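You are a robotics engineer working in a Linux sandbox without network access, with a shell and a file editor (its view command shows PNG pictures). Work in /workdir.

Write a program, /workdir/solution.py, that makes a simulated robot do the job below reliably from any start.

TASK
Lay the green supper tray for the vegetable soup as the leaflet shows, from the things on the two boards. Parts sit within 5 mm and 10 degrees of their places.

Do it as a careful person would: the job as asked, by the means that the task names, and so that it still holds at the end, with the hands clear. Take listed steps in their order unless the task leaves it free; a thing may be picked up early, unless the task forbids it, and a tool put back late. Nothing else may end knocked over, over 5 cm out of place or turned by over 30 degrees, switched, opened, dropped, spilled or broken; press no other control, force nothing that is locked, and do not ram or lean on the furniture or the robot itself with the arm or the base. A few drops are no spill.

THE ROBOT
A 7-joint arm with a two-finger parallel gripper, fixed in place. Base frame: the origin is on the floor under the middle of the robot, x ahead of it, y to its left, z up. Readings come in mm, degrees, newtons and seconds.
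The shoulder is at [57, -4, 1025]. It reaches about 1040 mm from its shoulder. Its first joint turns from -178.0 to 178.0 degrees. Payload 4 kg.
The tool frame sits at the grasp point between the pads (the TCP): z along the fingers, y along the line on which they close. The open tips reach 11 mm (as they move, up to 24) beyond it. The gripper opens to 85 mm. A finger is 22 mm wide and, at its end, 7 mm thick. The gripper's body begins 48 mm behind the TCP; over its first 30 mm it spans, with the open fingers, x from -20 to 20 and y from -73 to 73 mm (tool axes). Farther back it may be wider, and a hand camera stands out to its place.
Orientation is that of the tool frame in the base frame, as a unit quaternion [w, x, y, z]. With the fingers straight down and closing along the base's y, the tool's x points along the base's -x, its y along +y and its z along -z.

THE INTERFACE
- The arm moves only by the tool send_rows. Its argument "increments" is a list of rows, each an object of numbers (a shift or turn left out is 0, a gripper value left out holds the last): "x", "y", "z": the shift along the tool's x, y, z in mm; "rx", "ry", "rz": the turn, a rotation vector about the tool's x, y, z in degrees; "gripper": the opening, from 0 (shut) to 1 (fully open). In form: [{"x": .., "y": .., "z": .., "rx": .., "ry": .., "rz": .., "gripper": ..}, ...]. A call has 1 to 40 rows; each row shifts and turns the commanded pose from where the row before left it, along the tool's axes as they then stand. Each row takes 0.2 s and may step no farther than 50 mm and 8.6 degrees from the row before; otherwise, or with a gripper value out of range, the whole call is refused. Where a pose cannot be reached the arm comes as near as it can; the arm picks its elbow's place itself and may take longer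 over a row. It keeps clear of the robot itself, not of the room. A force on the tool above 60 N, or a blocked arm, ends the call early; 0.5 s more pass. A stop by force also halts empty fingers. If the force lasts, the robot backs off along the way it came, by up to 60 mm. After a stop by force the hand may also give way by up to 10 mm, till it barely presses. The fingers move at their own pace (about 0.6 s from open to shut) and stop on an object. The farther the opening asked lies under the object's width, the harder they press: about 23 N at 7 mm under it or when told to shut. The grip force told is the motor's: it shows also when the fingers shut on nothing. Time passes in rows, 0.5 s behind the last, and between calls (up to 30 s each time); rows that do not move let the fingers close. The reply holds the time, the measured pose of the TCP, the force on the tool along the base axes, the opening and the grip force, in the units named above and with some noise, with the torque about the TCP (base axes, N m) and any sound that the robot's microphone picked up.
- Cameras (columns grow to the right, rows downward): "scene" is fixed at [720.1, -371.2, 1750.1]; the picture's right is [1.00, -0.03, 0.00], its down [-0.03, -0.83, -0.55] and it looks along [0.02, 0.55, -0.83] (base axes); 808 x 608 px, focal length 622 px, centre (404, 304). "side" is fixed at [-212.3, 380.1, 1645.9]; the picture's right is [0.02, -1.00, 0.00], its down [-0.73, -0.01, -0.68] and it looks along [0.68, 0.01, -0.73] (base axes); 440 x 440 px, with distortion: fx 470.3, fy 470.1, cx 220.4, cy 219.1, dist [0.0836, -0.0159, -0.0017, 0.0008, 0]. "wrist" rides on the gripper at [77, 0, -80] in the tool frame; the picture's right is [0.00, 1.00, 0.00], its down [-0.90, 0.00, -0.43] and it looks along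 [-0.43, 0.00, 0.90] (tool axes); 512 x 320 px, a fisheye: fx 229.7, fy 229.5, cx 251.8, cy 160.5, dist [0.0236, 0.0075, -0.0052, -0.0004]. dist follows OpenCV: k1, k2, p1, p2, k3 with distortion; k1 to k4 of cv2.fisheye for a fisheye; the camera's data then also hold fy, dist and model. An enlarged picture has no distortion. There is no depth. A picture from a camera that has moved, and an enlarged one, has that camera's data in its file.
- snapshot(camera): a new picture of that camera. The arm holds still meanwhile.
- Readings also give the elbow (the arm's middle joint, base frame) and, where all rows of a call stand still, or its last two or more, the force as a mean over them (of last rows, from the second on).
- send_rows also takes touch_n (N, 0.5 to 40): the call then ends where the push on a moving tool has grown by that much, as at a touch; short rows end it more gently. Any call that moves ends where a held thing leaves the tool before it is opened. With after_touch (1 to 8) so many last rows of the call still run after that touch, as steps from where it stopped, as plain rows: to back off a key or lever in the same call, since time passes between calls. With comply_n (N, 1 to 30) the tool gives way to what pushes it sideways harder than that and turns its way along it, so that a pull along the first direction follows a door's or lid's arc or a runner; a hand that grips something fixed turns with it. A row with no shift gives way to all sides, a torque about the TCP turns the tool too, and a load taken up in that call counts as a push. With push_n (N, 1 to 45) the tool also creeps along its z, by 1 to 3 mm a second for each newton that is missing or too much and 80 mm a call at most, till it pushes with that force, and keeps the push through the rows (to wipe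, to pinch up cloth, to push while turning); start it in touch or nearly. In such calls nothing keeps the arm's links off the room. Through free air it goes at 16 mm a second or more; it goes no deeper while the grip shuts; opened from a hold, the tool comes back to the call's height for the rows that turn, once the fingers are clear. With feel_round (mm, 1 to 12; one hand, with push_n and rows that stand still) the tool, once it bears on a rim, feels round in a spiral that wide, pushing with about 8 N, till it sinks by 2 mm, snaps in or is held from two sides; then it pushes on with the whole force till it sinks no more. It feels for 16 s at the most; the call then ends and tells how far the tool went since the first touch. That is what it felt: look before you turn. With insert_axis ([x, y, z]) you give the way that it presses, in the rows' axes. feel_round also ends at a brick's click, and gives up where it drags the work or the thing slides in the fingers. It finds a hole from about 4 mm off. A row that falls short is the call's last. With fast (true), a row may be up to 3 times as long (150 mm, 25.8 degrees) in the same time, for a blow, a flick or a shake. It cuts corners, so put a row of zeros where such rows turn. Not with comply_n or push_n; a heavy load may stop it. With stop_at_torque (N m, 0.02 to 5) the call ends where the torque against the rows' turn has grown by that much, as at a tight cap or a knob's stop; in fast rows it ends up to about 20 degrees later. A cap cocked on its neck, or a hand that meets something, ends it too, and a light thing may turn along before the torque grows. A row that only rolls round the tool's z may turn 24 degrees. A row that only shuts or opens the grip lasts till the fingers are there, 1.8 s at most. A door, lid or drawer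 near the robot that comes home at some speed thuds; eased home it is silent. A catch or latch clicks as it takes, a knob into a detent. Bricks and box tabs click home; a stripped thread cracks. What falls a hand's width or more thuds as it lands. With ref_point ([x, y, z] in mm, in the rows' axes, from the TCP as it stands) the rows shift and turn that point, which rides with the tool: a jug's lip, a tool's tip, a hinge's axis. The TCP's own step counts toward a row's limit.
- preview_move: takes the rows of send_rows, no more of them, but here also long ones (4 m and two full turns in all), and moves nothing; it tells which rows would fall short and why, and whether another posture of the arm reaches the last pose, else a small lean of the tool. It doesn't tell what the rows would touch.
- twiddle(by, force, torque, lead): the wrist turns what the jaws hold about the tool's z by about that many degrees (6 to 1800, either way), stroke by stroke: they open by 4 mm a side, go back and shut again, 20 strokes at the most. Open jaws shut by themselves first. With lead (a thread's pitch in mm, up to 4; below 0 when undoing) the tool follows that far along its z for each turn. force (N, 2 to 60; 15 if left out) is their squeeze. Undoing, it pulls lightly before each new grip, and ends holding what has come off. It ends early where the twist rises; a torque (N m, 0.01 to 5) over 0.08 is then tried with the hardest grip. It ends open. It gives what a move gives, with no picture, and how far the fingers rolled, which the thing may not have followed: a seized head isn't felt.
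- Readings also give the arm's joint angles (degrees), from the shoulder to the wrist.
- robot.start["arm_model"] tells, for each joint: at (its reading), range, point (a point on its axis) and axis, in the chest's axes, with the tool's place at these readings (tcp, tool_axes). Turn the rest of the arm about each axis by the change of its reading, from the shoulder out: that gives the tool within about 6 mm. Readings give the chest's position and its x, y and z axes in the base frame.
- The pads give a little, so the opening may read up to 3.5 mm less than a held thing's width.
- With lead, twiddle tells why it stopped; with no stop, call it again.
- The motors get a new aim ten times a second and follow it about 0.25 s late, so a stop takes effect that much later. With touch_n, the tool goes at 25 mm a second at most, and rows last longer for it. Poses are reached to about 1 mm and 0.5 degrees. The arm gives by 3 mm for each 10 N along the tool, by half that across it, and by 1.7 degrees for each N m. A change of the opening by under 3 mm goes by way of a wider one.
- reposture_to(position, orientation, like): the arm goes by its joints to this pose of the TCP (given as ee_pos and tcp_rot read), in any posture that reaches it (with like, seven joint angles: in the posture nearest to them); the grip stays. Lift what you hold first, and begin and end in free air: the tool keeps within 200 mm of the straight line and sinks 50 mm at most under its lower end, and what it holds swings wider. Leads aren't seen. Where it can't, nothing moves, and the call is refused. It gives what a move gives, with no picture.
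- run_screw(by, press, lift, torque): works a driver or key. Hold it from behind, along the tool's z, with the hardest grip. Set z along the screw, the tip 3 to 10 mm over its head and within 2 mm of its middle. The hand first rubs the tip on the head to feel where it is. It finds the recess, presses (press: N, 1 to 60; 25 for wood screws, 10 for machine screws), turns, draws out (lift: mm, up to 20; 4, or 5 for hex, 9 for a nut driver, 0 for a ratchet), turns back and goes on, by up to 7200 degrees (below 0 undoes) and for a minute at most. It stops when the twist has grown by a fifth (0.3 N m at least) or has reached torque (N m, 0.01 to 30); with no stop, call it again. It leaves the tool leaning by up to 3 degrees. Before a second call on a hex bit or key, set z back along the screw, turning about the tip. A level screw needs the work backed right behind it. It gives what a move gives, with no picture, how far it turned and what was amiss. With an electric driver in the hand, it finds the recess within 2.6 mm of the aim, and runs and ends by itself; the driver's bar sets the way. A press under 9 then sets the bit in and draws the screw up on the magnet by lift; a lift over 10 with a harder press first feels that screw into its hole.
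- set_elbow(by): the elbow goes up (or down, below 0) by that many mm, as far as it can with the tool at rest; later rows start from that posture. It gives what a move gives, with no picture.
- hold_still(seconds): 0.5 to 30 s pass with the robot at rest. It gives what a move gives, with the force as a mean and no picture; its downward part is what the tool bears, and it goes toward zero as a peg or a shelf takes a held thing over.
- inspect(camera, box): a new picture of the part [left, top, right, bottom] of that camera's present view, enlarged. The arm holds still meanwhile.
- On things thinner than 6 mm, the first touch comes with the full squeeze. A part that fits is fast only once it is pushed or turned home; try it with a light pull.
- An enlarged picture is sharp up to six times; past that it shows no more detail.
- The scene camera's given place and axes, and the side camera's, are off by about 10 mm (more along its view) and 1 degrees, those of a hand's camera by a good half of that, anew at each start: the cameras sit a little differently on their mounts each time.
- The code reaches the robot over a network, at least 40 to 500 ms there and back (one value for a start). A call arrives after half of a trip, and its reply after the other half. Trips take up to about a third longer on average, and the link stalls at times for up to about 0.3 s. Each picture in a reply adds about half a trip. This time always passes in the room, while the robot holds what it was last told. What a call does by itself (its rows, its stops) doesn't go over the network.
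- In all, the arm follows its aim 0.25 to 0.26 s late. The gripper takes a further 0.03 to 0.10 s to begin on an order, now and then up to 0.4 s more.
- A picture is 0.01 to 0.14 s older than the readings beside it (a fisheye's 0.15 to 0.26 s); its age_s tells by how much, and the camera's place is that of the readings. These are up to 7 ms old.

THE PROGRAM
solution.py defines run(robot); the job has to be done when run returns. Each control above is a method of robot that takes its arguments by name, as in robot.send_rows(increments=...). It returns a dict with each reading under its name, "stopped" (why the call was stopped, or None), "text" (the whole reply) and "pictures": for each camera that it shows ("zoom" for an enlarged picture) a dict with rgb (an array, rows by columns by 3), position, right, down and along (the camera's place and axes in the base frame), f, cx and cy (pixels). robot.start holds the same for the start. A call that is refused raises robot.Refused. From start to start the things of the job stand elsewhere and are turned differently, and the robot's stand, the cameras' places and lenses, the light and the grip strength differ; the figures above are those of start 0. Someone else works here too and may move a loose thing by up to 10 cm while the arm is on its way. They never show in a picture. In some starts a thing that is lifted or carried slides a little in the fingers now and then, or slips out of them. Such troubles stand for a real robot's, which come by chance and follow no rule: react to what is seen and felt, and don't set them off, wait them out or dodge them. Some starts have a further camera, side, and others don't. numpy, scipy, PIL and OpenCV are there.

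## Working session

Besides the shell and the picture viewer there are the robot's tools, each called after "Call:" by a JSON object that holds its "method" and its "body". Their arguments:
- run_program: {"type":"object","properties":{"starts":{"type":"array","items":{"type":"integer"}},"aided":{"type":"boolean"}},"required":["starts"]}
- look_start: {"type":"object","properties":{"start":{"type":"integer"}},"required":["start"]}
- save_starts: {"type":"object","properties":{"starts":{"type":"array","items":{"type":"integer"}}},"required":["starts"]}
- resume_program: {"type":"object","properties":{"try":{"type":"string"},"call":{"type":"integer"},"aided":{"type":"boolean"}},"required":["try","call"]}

Start 0 reads:
time: 0.0
ee_pos: [431.8, 92.3, 1074.0]
tcp_rot: [0.0, -0.001, 1.0, 0.0]
contact_force: [-0.1, 0.6, -0.4]
moment: [-0.02, 0.01, 0.04]
finger_gap: 85.1
grasp_force: 0.0
joint angles: [-33.8, 21.5, -67.4, 88.6, 19.9, 83.2, 145.5]
elbow: [179.4, -89.4, 1418.0]
chest position: [0.1, 0.1, 1025.0]
chest axes: [[1.0, 0.0004, 0.0], [-0.0004, 1.0, 0.0], [0.0, 0.0, 1.0]]
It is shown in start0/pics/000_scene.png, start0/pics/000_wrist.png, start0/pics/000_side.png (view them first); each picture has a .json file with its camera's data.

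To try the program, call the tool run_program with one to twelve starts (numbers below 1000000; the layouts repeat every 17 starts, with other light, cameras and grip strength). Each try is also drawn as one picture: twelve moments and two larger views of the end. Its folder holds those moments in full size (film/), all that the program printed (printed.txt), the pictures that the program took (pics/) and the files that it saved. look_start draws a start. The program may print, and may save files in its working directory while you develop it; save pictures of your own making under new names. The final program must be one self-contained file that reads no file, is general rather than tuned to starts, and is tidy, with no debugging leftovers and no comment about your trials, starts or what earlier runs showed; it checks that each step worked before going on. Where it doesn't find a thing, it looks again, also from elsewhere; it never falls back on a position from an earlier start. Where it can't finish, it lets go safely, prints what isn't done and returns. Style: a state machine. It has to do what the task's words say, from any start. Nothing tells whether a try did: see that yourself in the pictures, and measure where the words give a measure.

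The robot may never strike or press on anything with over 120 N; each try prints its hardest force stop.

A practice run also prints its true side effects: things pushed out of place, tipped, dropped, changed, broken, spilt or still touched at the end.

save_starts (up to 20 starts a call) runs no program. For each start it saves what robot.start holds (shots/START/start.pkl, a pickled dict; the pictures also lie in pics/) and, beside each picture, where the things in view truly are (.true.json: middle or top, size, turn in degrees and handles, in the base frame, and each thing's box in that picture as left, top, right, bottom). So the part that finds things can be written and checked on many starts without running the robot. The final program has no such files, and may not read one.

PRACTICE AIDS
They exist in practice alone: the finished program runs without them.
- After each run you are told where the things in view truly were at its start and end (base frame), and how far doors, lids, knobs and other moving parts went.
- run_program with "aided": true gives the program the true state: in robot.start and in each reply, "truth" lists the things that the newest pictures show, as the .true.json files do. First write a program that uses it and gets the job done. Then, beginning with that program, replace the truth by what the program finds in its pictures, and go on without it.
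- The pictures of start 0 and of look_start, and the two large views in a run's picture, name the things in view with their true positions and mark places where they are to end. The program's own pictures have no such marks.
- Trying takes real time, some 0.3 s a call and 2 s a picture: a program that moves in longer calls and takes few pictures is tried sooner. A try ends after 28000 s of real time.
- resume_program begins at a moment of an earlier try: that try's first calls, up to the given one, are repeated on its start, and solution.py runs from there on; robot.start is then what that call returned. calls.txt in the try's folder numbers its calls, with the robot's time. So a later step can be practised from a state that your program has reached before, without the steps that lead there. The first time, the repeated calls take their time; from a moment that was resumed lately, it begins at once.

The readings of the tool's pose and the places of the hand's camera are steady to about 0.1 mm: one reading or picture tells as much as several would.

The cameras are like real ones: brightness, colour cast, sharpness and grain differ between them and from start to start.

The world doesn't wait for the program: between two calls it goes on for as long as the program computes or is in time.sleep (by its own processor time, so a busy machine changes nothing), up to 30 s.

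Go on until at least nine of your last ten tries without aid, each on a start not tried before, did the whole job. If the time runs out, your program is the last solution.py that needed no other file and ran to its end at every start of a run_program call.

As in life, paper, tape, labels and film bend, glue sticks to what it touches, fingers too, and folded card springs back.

```bash
cd /workdir; ls -laR . | head -50; cat start0/pics/*.json
```

```text
.:
total 16
drwxr-xr-x  4 agent agent 4096 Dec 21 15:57 .
drwxr-xr-x 22 root  root  4096 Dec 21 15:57 ..
drwxr-xr-x  2 agent agent 4096 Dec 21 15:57 pics
drwxr-xr-x  3 agent agent 4096 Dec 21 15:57 start0

./pics:
total 8
drwxr-xr-x 2 agent agent 4096 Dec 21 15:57 .
drwxr-xr-x 4 agent agent 4096 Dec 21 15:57 ..

./start0:
total 12
drwxr-xr-x 3 agent agent 4096 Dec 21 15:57 .
drwxr-xr-x 4 agent agent 4096 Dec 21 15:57 ..
drwxr-xr-x 2 agent agent 4096 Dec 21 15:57 pics

./start0/pics:
total 1396
drwxr-xr-x 2 agent agent   4096 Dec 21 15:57 .
drwxr-xr-x 3 agent agent   4096 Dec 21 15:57 ..
-rw-r--r-- 1 agent agent    196 Jan  1  1970 000_scene.json
-rw-r--r-- 1 agent agent 788695 Jan  1  1970 000_scene.png
-rw-r--r-- 1 agent agent    276 Jan  1  1970 000_side.json
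-rw-r--r-- 1 agent agent 355247 Jan  1  1970 000_side.png
-rw-r--r-- 1 agent agent    269 Jan  1  1970 000_wrist.json
-rw-r--r-- 1 agent agent 259054 Jan  1  1970 000_wrist.png
{"position": [720.1, -371.2, 1750.1], "right": [0.9994, -0.0335, 0.0], "down": [-0.0279, -0.8318, -0.5543], "along": [0.0186, 0.554, -0.8323], "f": 621.6, "cx": 404.0, "cy": 304.0, "age_s": 0.019}{"position": [-212.3, 380.1, 1645.9], "right": [0.0152, -0.9999, 0.0], "down": [-0.7286, -0.0111, -0.6848], "along": [0.6848, 0.0104, -0.7287], "f": 470.3, "cx": 220.4, "cy": 219.1, "fy": 470.1, "dist": [0.0836, -0.0159, -0.0017, 0.0008, 0], "model": "radial", "age_s": 0.043}{"position": [354.7, 92.0, 1154.3], "right": [-0.0015, 1.0, 0.0001], "down": [0.9035, 0.0013, 0.4286], "along": [0.4286, 0.0007, -0.9035], "f": 229.7, "cx": 251.8, "cy": 160.5, "fy": 229.5, "dist": [0.0236, 0.0075, -0.0052, -0.0004], "model": "fisheye", "age_s": 0.208}
```

View /workdir/start0/pics/000_scene.png

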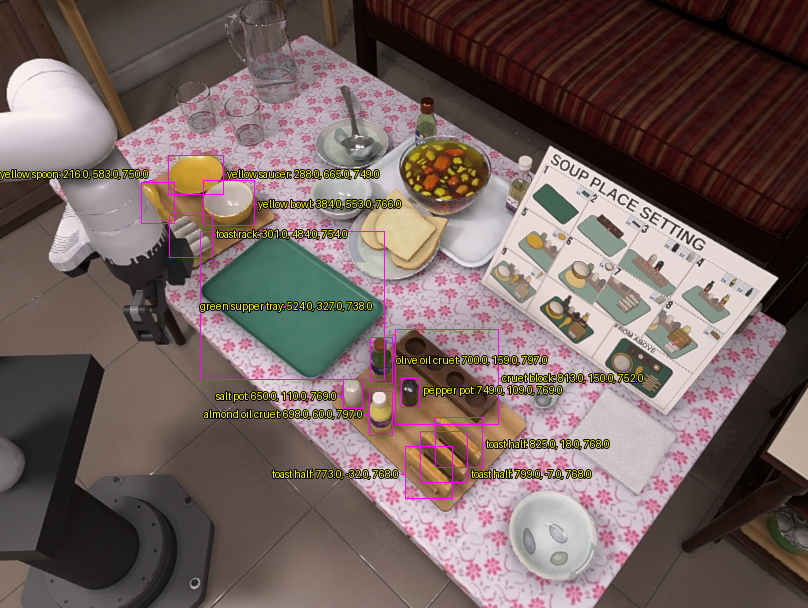

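View /workdir/start0/pics/000_wrist.png

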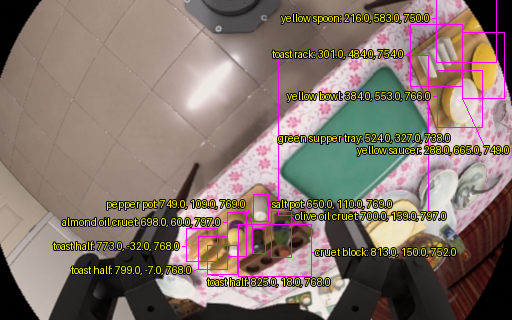

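View /workdir/start0/pics/000_side.png

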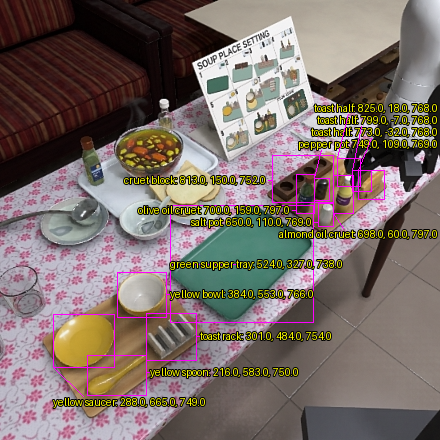

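```bash
cd /workdir; nproc; free -g; python3 -c "
import sys, numpy, scipy, cv2, PIL; print(sys.version, numpy.__version__, scipy.__version__, cv2.__version__, PIL.__version__)"; pip list 2>/dev/null | head -50
cat > solution.py <<'EOF'
import numpy as np
from PIL import Image
def run(robot):
    s = robot.start
    for k,v in s.items():
        if k!='pictures': print(k, v)
    print(dir(robot))
    r = robot.inspect(camera='scene', box=[470,135,790,425])
    print(r['text'])
    print({k:(v if k!='rgb' else v.shape) for k,v in r['pictures']['zoom'].items()})
    for box in ([490,170,640,300],[600,200,760,340],[480,240,630,370],[570,290,720,420]):
        r = robot.inspect(camera='scene', box=box)
    r = robot.inspect(camera='scene', box=[130,140,290,280])
    r = robot.inspect(camera='scene', box=[330,320,540,520])
    r = robot.inspect(camera='scene', box=[190,220,400,390])
EOF
```

```text
2
               total        used        free      shared  buff/cache   available
Mem:               3           0           3           0           0           3
Swap:              0           0           0
3.13.15 (main, Aug  5 2026, 12:25:43) [GCC 15.3.0] 2.3.5 1.16.1 4.12.0 12.3.0
```

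Call:
{"method": "run_program", "body": {"starts": [0], "aided": true}}

```text
start 0: the program ran to its end; ended at 4 s after 8 calls; force stops 0; side effects: none; picture: runs/001_start0/film.png
truly, at the start (base frame, mm): green supper tray middle [524.0, 327.0, 738.0], turned -41.0 degrees; cruet block middle [813.0, 150.0, 752.0], turned -46.0 degrees; olive oil cruet middle [700.0, 159.0, 797.0], turned -46.0 degrees; salt pot middle [650.0, 110.0, 769.0], turned -46.0 degrees; pepper pot middle [749.0, 109.0, 769.0], turned -46.0 degrees; almond oil cruet middle [698.0, 60.0, 797.0], turned -46.0 degrees; yellow saucer middle [288.0, 665.0, 749.0], turned -50.0 degrees; yellow bowl middle [384.0, 553.0, 766.0], turned -50.0 degrees; toast rack middle [301.0, 484.0, 754.0], turned 40.0 degrees; toast half middle [773.0, -32.0, 768.0], turned -46.0 degrees; toast half middle [799.0, -7.0, 768.0], turned -46.0 degrees; toast half middle [825.0, 18.0, 768.0], turned -46.0 degrees; yellow spoon middle [216.0, 583.0, 750.0], turned -50.0 degrees
truly, at the end (base frame, mm): green supper tray middle [524.0, 327.0, 738.0], turned -41.0 degrees; cruet block middle [813.0, 150.0, 752.0], turned -46.0 degrees; olive oil cruet middle [700.0, 159.0, 797.0], turned -46.0 degrees; salt pot middle [650.0, 110.0, 769.0], turned -46.0 degrees; pepper pot middle [749.0, 109.0, 769.0], turned -46.0 degrees; almond oil cruet middle [698.0, 60.0, 797.0], turned -46.0 degrees; yellow saucer middle [288.0, 665.0, 749.0], turned -50.0 degrees; yellow bowl middle [384.0, 553.0, 766.0], turned -50.0 degrees; toast rack middle [301.0, 484.0, 754.0], turned 40.0 degrees; toast half middle [773.0, -32.0, 768.0], turned -46.0 degrees; toast half middle [799.0,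 -7.0, 768.0], turned -46.0 degrees; toast half middle [825.0, 18.0, 768.0], turned -46.0 degrees; yellow spoon middle [216.0, 583.0, 750.0], turned -50.0 degrees
': 'yellow saucer', 'centre': [288.0, 665.0, 749.0], 'size': [122.0, 122.0, 20.0], 'yaw': -50.0, 'tilt': 0, 'foot_top_z': [739.0, 759.0]}, {'name': 'yellow bowl', 'centre': [384.0, 553.0, 766.0], 'size': [104.0, 104.0, 54.0], 'yaw': -50.0, 'tilt': 0, 'foot_top_z': [739.0, 793.0]}, {'name': 'toast rack', 'centre': [301.0, 484.0, 754.0], 'size': [54.0, 90.0, 31.0], 'yaw': 40.0, 'tilt': 0, 'foot_top_z': [739.0, 770.0]}, {'name': 'toast half', 'centre': [773.0, -32.0, 768.0], 'size': [96.0, 11.0, 58.0], 'yaw': -46.0, 'tilt': 0, 'foot_top_z': [739.0, 797.0]}, {'name': 'toast half', 'centre': [799.0, -7.0, 768.0], 'size': [96.0, 11.0, 58.0], 'yaw': -46.0, 'tilt': 0, 'foot_top_z': [739.0, 797.0]}, {'name': 'toast half', 'centre': [825.0, 18.0, 768.0], 'size': [96.0, 11.0, 58.0], 'yaw': -46.0, 'tilt': 0, 'foot_top_z': [739.0, 797.0]}, {'name': 'yellow spoon', 'centre': [216.0, 583.0, 750.0], 'size': [125.0, 32.0, 38.0], 'yaw': -50.0, 'tilt': 23, 'foot_top_z': [708.0, 792.0], 'handles': [[239.0, 555.0, 742.0]]}]
arm_model {'at': [-33.77, 21.47, -67.38, 88.6, 19.88, 83.24, 145.5], 'range': [[-175.0, 175.0], [-126.0, 126.0], [-175.0, 175.0], [2.0, 145.0], [-175.0, 175.0], [-117.0, 117.0], [-175.0, 175.0]], 'point': [[60.0, 0.0, -128.4], [57.0, -4.5, 0.0], [117.5, -52.6, 195.8], [178.3, -90.3, 393.7], [345.6, 32.2, 371.3], [432.1, 92.0, 358.8], [431.9, 92.1, 191.3]], 'axis': [[0.0, 0.0, 1.0], [0.5559, 0.8312, 0.0], [-0.3042, 0.2034, -0.9306], [-0.5002, 0.7973, 0.3378], [-0.8179, -0.5631, 0.118], [-0.5671, 0.8236, 0.0001], [0.0003, 0.0001, 1.0]], 'slides': [False, False, False, False, False, False, False], 'tcp': [431.9, 92.1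, 49.3], 'tool_axes': [[-1.0, -0.0009, 0.0003], [-0.0009, 1.0, -0.0001], [-0.0003, -0.0001, -1.0]]}
['Refused', '__class__', '__delattr__', '__dict__', '__dir__', '__doc__', '__eq__', '__firstlineno__', '__format__', '__ge__', '__getattr__', '__getattribute__', '__getstate__', '__gt__', '__hash__', '__init__', '__init_subclass__', '__le__', '__lt__', '__module__', '__ne__', '__new__', '__reduce__', '__reduce_ex__', '__repr__', '__setattr__', '__sizeof__', '__static_attributes__', '__str__', '__subclasshook__', '__weakref__', '_answer', '_n', 'start']
2.10 times; it has an f, cx and cy of its own
{'position': array([ 720.1, -371.2, 1750.1]), 'right': array([ 0.9994, -0.0335,  0.    ]), 'down': array([-0.0279, -0.8318, -0.5543]), 'along': array([ 0.0186,  0.554 , -0.8323]), 'f': 1303.2, 'cx': -39.0, 'cy': 354.3, 'age_s': 0.016, 'rgb': (608, 808, 3)}
```

Call:
{"method": "save_starts", "body": {"starts": [0,1,2,3,4,5,6,7,8,9,10,11,12,13,14,15,16]}}

```text
shots/0: start.pkl, pics/000_scene.true.json, pics/000_wrist.true.json, pics/000_side.true.json
shots/1: start.pkl, pics/000_scene.true.json, pics/000_wrist.true.json, pics/000_side.true.json
shots/2: start.pkl, pics/000_scene.true.json, pics/000_wrist.true.json, pics/000_side.true.json
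shots/3: start.pkl, pics/000_scene.true.json, pics/000_wrist.true.json, pics/000_side.true.json
shots/4: start.pkl, pics/000_scene.true.json, pics/000_wrist.true.json, pics/000_side.true.json
shots/5: start.pkl, pics/000_scene.true.json, pics/000_wrist.true.json, pics/000_side.true.json
shots/6: start.pkl, pics/000_scene.true.json, pics/000_wrist.true.json, pics/000_side.true.json
shots/7: start.pkl, pics/000_scene.true.json, pics/000_wrist.true.json, pics/000_side.true.json
shots/8: start.pkl, pics/000_scene.true.json, pics/000_wrist.true.json, pics/000_side.true.json
shots/9: start.pkl, pics/000_scene.true.json, pics/000_wrist.true.json, pics/000_side.true.json
shots/10: start.pkl, pics/000_scene.true.json, pics/000_wrist.true.json, pics/000_side.true.json
shots/11: start.pkl, pics/000_scene.true.json, pics/000_wrist.true.json, pics/000_side.true.json
shots/12: start.pkl, pics/000_scene.true.json, pics/000_wrist.true.json, pics/000_side.true.json
shots/13: start.pkl, pics/000_scene.true.json, pics/000_wrist.true.json, pics/000_side.true.json
shots/14: start.pkl, pics/000_scene.true.json, pics/000_wrist.true.json, pics/000_side.true.json
shots/15: start.pkl, pics/000_scene.true.json, pics/000_wrist.true.json, pics/000_side.true.json
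shots/16: start.pkl, pics/000_scene.true.json, pics/000_wrist.true.json, pics/000_side.true.json
```

```bash
cd /workdir; find runs | head -60; cat runs/001_start0/printed.txt | cut -c1-2500; cat shots/0/pics/000_scene.true.json
```

```text
runs
runs/001_start0
runs/001_start0/film
runs/001_start0/film/01_0s.png
runs/001_start0/film/07_4s.png
runs/001_start0/film/03_0s.png
runs/001_start0/film/11_4s.png
runs/001_start0/film/09_4s.png
runs/001_start0/film/02_0s.png
runs/001_start0/film/08_4s.png
runs/001_start0/film/00_0s.png
runs/001_start0/film/10_4s.png
runs/001_start0/film/04_0s.png
runs/001_start0/film/05_0s.png
runs/001_start0/film/06_4s.png
runs/001_start0/calls.txt
runs/001_start0/solution.py
runs/001_start0/printed.txt
runs/001_start0/pics
runs/001_start0/pics/007_zoom.json
runs/001_start0/pics/004_zoom.png
runs/001_start0/pics/008_zoom.png
runs/001_start0/pics/000_scene.png
runs/001_start0/pics/003_zoom.json
runs/001_start0/pics/005_zoom.png
runs/001_start0/pics/002_zoom.json
runs/001_start0/pics/000_wrist.json
runs/001_start0/pics/000_scene.json
runs/001_start0/pics/007_zoom.png
runs/001_start0/pics/008_zoom.json
runs/001_start0/pics/000_wrist.png
runs/001_start0/pics/001_zoom.png
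runs/001_start0/pics/001_zoom.json
runs/001_start0/pics/006_zoom.json
runs/001_start0/pics/006_zoom.png
runs/001_start0/pics/004_zoom.json
runs/001_start0/pics/000_side.json
runs/001_start0/pics/003_zoom.png
runs/001_start0/pics/002_zoom.png
runs/001_start0/pics/005_zoom.json
runs/001_start0/pics/000_side.png
runs/001_start0/film.png
stopped None
text time: 0.0
ee_pos: [431.8, 92.3, 1074.0]
tcp_rot: [0.0, -0.001, 1.0, 0.0]
contact_force: [-0.1, 0.6, -0.4]
moment: [-0.02, 0.01, 0.04]
finger_gap: 85.1
grasp_force: 0.0
joint angles: [-33.8, 21.5, -67.4, 88.6, 19.9, 83.2, 145.5]
elbow: [179.4, -89.4, 1418.0]
chest position: [0.1, 0.1, 1025.0]
chest axes: [[1.0, 0.0004, 0.0], [-0.0004, 1.0, 0.0], [0.0, 0.0, 1.0]]
time 0.0
ee_pos [431.8, 92.3, 1074.0]
tcp_rot [0.0, -0.001, 1.0, 0.0]
contact_force [-0.1, 0.6, -0.4]
moment [-0.02, 0.01, 0.04]
finger_gap 85.1
grasp_force 0.0
joint angles [-33.8, 21.5, -67.4, 88.6, 19.9, 83.2, 145.5]
elbow [179.4, -89.4, 1418.0]
chest position [0.1, 0.1, 1025.0]
chest axes [[1.0, 0.0004, 0.0], [-0.0004, 1.0, 0.0], [0.0, 0.0, 1.0]]
truth [{'name': 'green supper tray', 'centre': [524.0, 327.0, 738.0], 'size': [320.0, 215.0, 16.0], 'yaw': -41.0, 'tilt': 0, 'foot_top_z': [730.0, 746.0]}, {'name': 'cruet block', 'centre': [813.0, 150.0, 752.0], 'size': [200.0, 54.0, 26.0], 'yaw': -46.0, 'tilt': 0, 'foot_top_z': [739.0, 765.0]}, {'name': 'olive oil cruet', 'centre': [700.0, 159.0, 797.0], 'size': [36.0, 36.0, 116.0], 'yaw': -46.0, 'tilt': 0, 'foot_top_z': [739.0, 855.0]}, {'name': 'salt pot', 'centre': [650.0, 110.0, 769.0], 'size': [31.0, 31.0, 61.0], 'yaw': -46.0, 'tilt': 0, 'foot_top_z': [739.0, 800.0]}, {'name': 'pepper pot', 'centre': [749.0, 109.0, 769.0], 'size': [31.0, 31.0, 61.0], 'yaw': -46.0, 'tilt': 0, 'foot_top_z': [739.0, 800.0]}, {'name':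 'almond oil cruet', 'centre': [698.0, 60.0, 797.0], 'size': [36.0, 36.0, 116.0], 'yaw': -46.0, 'tilt': 0, 'foot_top_z': [739.0, 855.0]}, {'name': 'yellow saucer', 'centre': [288.0, 665.0, 749.0], 'size': [122.0, 122.0, 20.0], 'yaw': -50.0, 'tilt': 0, 'foot_top_z': [739.0, 759.0]}, {'name': 'yellow bowl', 'centre': [384.0, 553.0, 766.0], 'size': [104.0, 104.0, 54.0], 'yaw': -50.0, 'tilt': 0, 'foot_top_z': [739.0, 793.0]}, {'name': 'toast rack', 'centre': [301.0, 484.0, 754.0], 'size': [54.0, 90.0, 31.0], 'yaw': 40.0, 'tilt': 0, 'foot_top_z': [739.0, 770.0]}, {'name': 'toast half', 'centre': [773.0, -32.0, 768.0], 'size': [96.0, 11.0, 58.0], 'yaw': -46.0, 'tilt': 0, 'foot_top_z': [739.0, 797.0]}, {'name': 'toast half', 'centre': [799.0, -7.0, 768.0], 'size': [96.0, 11.0, 58.0], 'yaw': -46.0, 'tilt': 0, 'foot_top_z': [739.0, 797.0]}, {'name': 'toast half', 'centre': [825.0, 18.0, 768.0], 'size': [96.0, 11.0, 58.0], 'yaw': -46.0, 'tilt': 0, 'foot_top_z': [739.0, 797.0]}, {'name': 'yellow spoon', 'centre': [216.0, 583.0, 750.0], 'size': [125.0, 32.0, 38.0], 'yaw': -50.0, 'tilt': 23, 'foot_top_z': [708.0, 792.0], 'handles': [[239.0, 555.0, 742.0]]}]
arm_model {'at': [-33.77, 21.47, -67.38, 88.6, 19.88, 83.24, 145.5], 'range': [[-175.0, 175.0], [-126.0, 126.0], [-175.0, 175.0], [2.0, 145.0], [-175.0, 175.0], [-117.0, 117.0], [-175.0, 175.0]], 'point': [[60.0, 0.0, -128.4], [57.0, -4.5, 0.0], [117.5, -52.6, 195.8], [178.3, -90.3, 393.7], [345.6, 32.2, 371.3], [432.1, 92.0, 358.8], [431.9, 92.1, 191.3]], 'axis': [[0.0, 0.0, 1.0], [0.5559, 0.8312, 0.0], [-0.3042, 0.2034, -0.9306], [-0.5002, 0.7973, 0.3378], [-0.8179, -0.5631, 0.118], [-0.5671, 0.8236, 0.0001], [0.0003, 0.0001, 1.0]], 'slides': [False, False, False, False, False, False, False], 'tcp': [431.9, 92.1, 49.3], 'tool_axes':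 [[-1.0, -0.0009, 0.0003], [-0.0009, 1.0, -0.0001], [-0.0003, -0.0001, -1.0]]}
['Refused', '__class__', '__delattr__', '__dict__', '__dir__', '__doc__', '__eq__', '__firstlineno__', '__format__', '__ge__', '__getattr__', '__getattribute__', '__getstate__', '__gt__', '__hash__', '__init__', '__init_subclass__', '__le__', '__lt__', '__module__', '__ne__', '__new__', '__reduce__', '__reduce_ex__', '__repr__', '__setattr__', '__sizeof__', '__static_attributes__', '__str__', '__subclasshook__', '__weakref__', '_answer', '_n', 'start']
2.10 times; it has an f, cx and cy of its own
{'position': array([ 720.1, -371.2, 1750.1]), 'right': array([ 0.9994, -0.0335,  0.    ]), 'down': array([-0.0279, -0.8318, -0.5543]), 'along': array([ 0.0186,  0.554 , -0.8323]), 'f': 1303.2, 'cx': -39.0, 'cy': 354.3, 'age_s': 0.016, 'rgb': (608, 808, 3)}
{"time_s": 0.0, "things": [{"name": "green supper tray", "centre": [524.0, 327.0, 738.0], "size": [320.0, 215.0, 16.0], "yaw": -41.0, "tilt": 0, "foot_top_z": [730.0, 746.0], "box": [200, 231, 384, 379]}, {"name": "cruet block", "centre": [813.0, 150.0, 752.0], "size": [200.0, 54.0, 26.0], "yaw": -46.0, "tilt": 0, "foot_top_z": [739.0, 765.0], "box": [395, 329, 498, 424]}, {"name": "olive oil cruet", "centre": [700.0, 159.0, 797.0], "size": [36.0, 36.0, 116.0], "yaw": -46.0, "tilt": 0, "foot_top_z": [739.0, 855.0], "box": [370, 337, 392, 383]}, {"name": "salt pot", "centre": [650.0, 110.0, 769.0], "size": [31.0, 31.0, 61.0], "yaw": -46.0, "tilt": 0, "foot_top_z": [739.0, 800.0], "box": [343, 379, 362, 408]}, {"name": "pepper pot", "centre": [749.0, 109.0, 769.0], "size": [31.0, 31.0, 61.0], "yaw": -46.0, "tilt": 0, "foot_top_z": [739.0, 800.0], "box": [401, 378, 419, 407]}, {"name": "almond oil cruet", "centre": [698.0, 60.0, 797.0], "size": [36.0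, 36.0, 116.0], "yaw": -46.0, "tilt": 0, "foot_top_z": [739.0, 855.0], "box": [369, 391, 392, 435]}, {"name": "yellow saucer", "centre": [288.0, 665.0, 749.0], "size": [122.0, 122.0, 20.0], "yaw": -50.0, "tilt": 0, "foot_top_z": [739.0, 759.0], "box": [168, 155, 223, 194]}, {"name": "yellow bowl", "centre": [384.0, 553.0, 766.0], "size": [104.0, 104.0, 54.0], "yaw": -50.0, "tilt": 0, "foot_top_z": [739.0, 793.0], "box": [203, 180, 254, 225]}, {"name": "toast rack", "centre": [301.0, 484.0, 754.0], "size": [54.0, 90.0, 31.0], "yaw": 40.0, "tilt": 0, "foot_top_z": [739.0, 770.0], "box": [169, 215, 212, 257]}, {"name": "toast half", "centre": [773.0, -32.0, 768.0], "size": [96.0, 11.0, 58.0], "yaw": -46.0, "tilt": 0, "foot_top_z": [739.0, 797.0], "box": [405, 446, 452, 498]}, {"name": "toast half", "centre": [799.0, -7.0, 768.0], "size": [96.0, 11.0, 58.0], "yaw": -46.0, "tilt": 0, "foot_top_z": [739.0, 797.0], "box": [420, 431, 467, 482]}, {"name": "toast half", "centre": [825.0, 18.0, 768.0], "size": [96.0, 11.0, 58.0], "yaw": -46.0, "tilt": 0, "foot_top_z": [739.0, 797.0], "box": [435, 417, 482, 467]}, {"name": "yellow spoon", "centre": [216.0, 583.0, 750.0], "size": [125.0, 32.0, 38.0], "yaw": -50.0, "tilt": 23, "foot_top_z": [708.0, 792.0], "handles": [[239.0, 555.0, 742.0]], "box": [141, 182, 174, 223]}]}
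```

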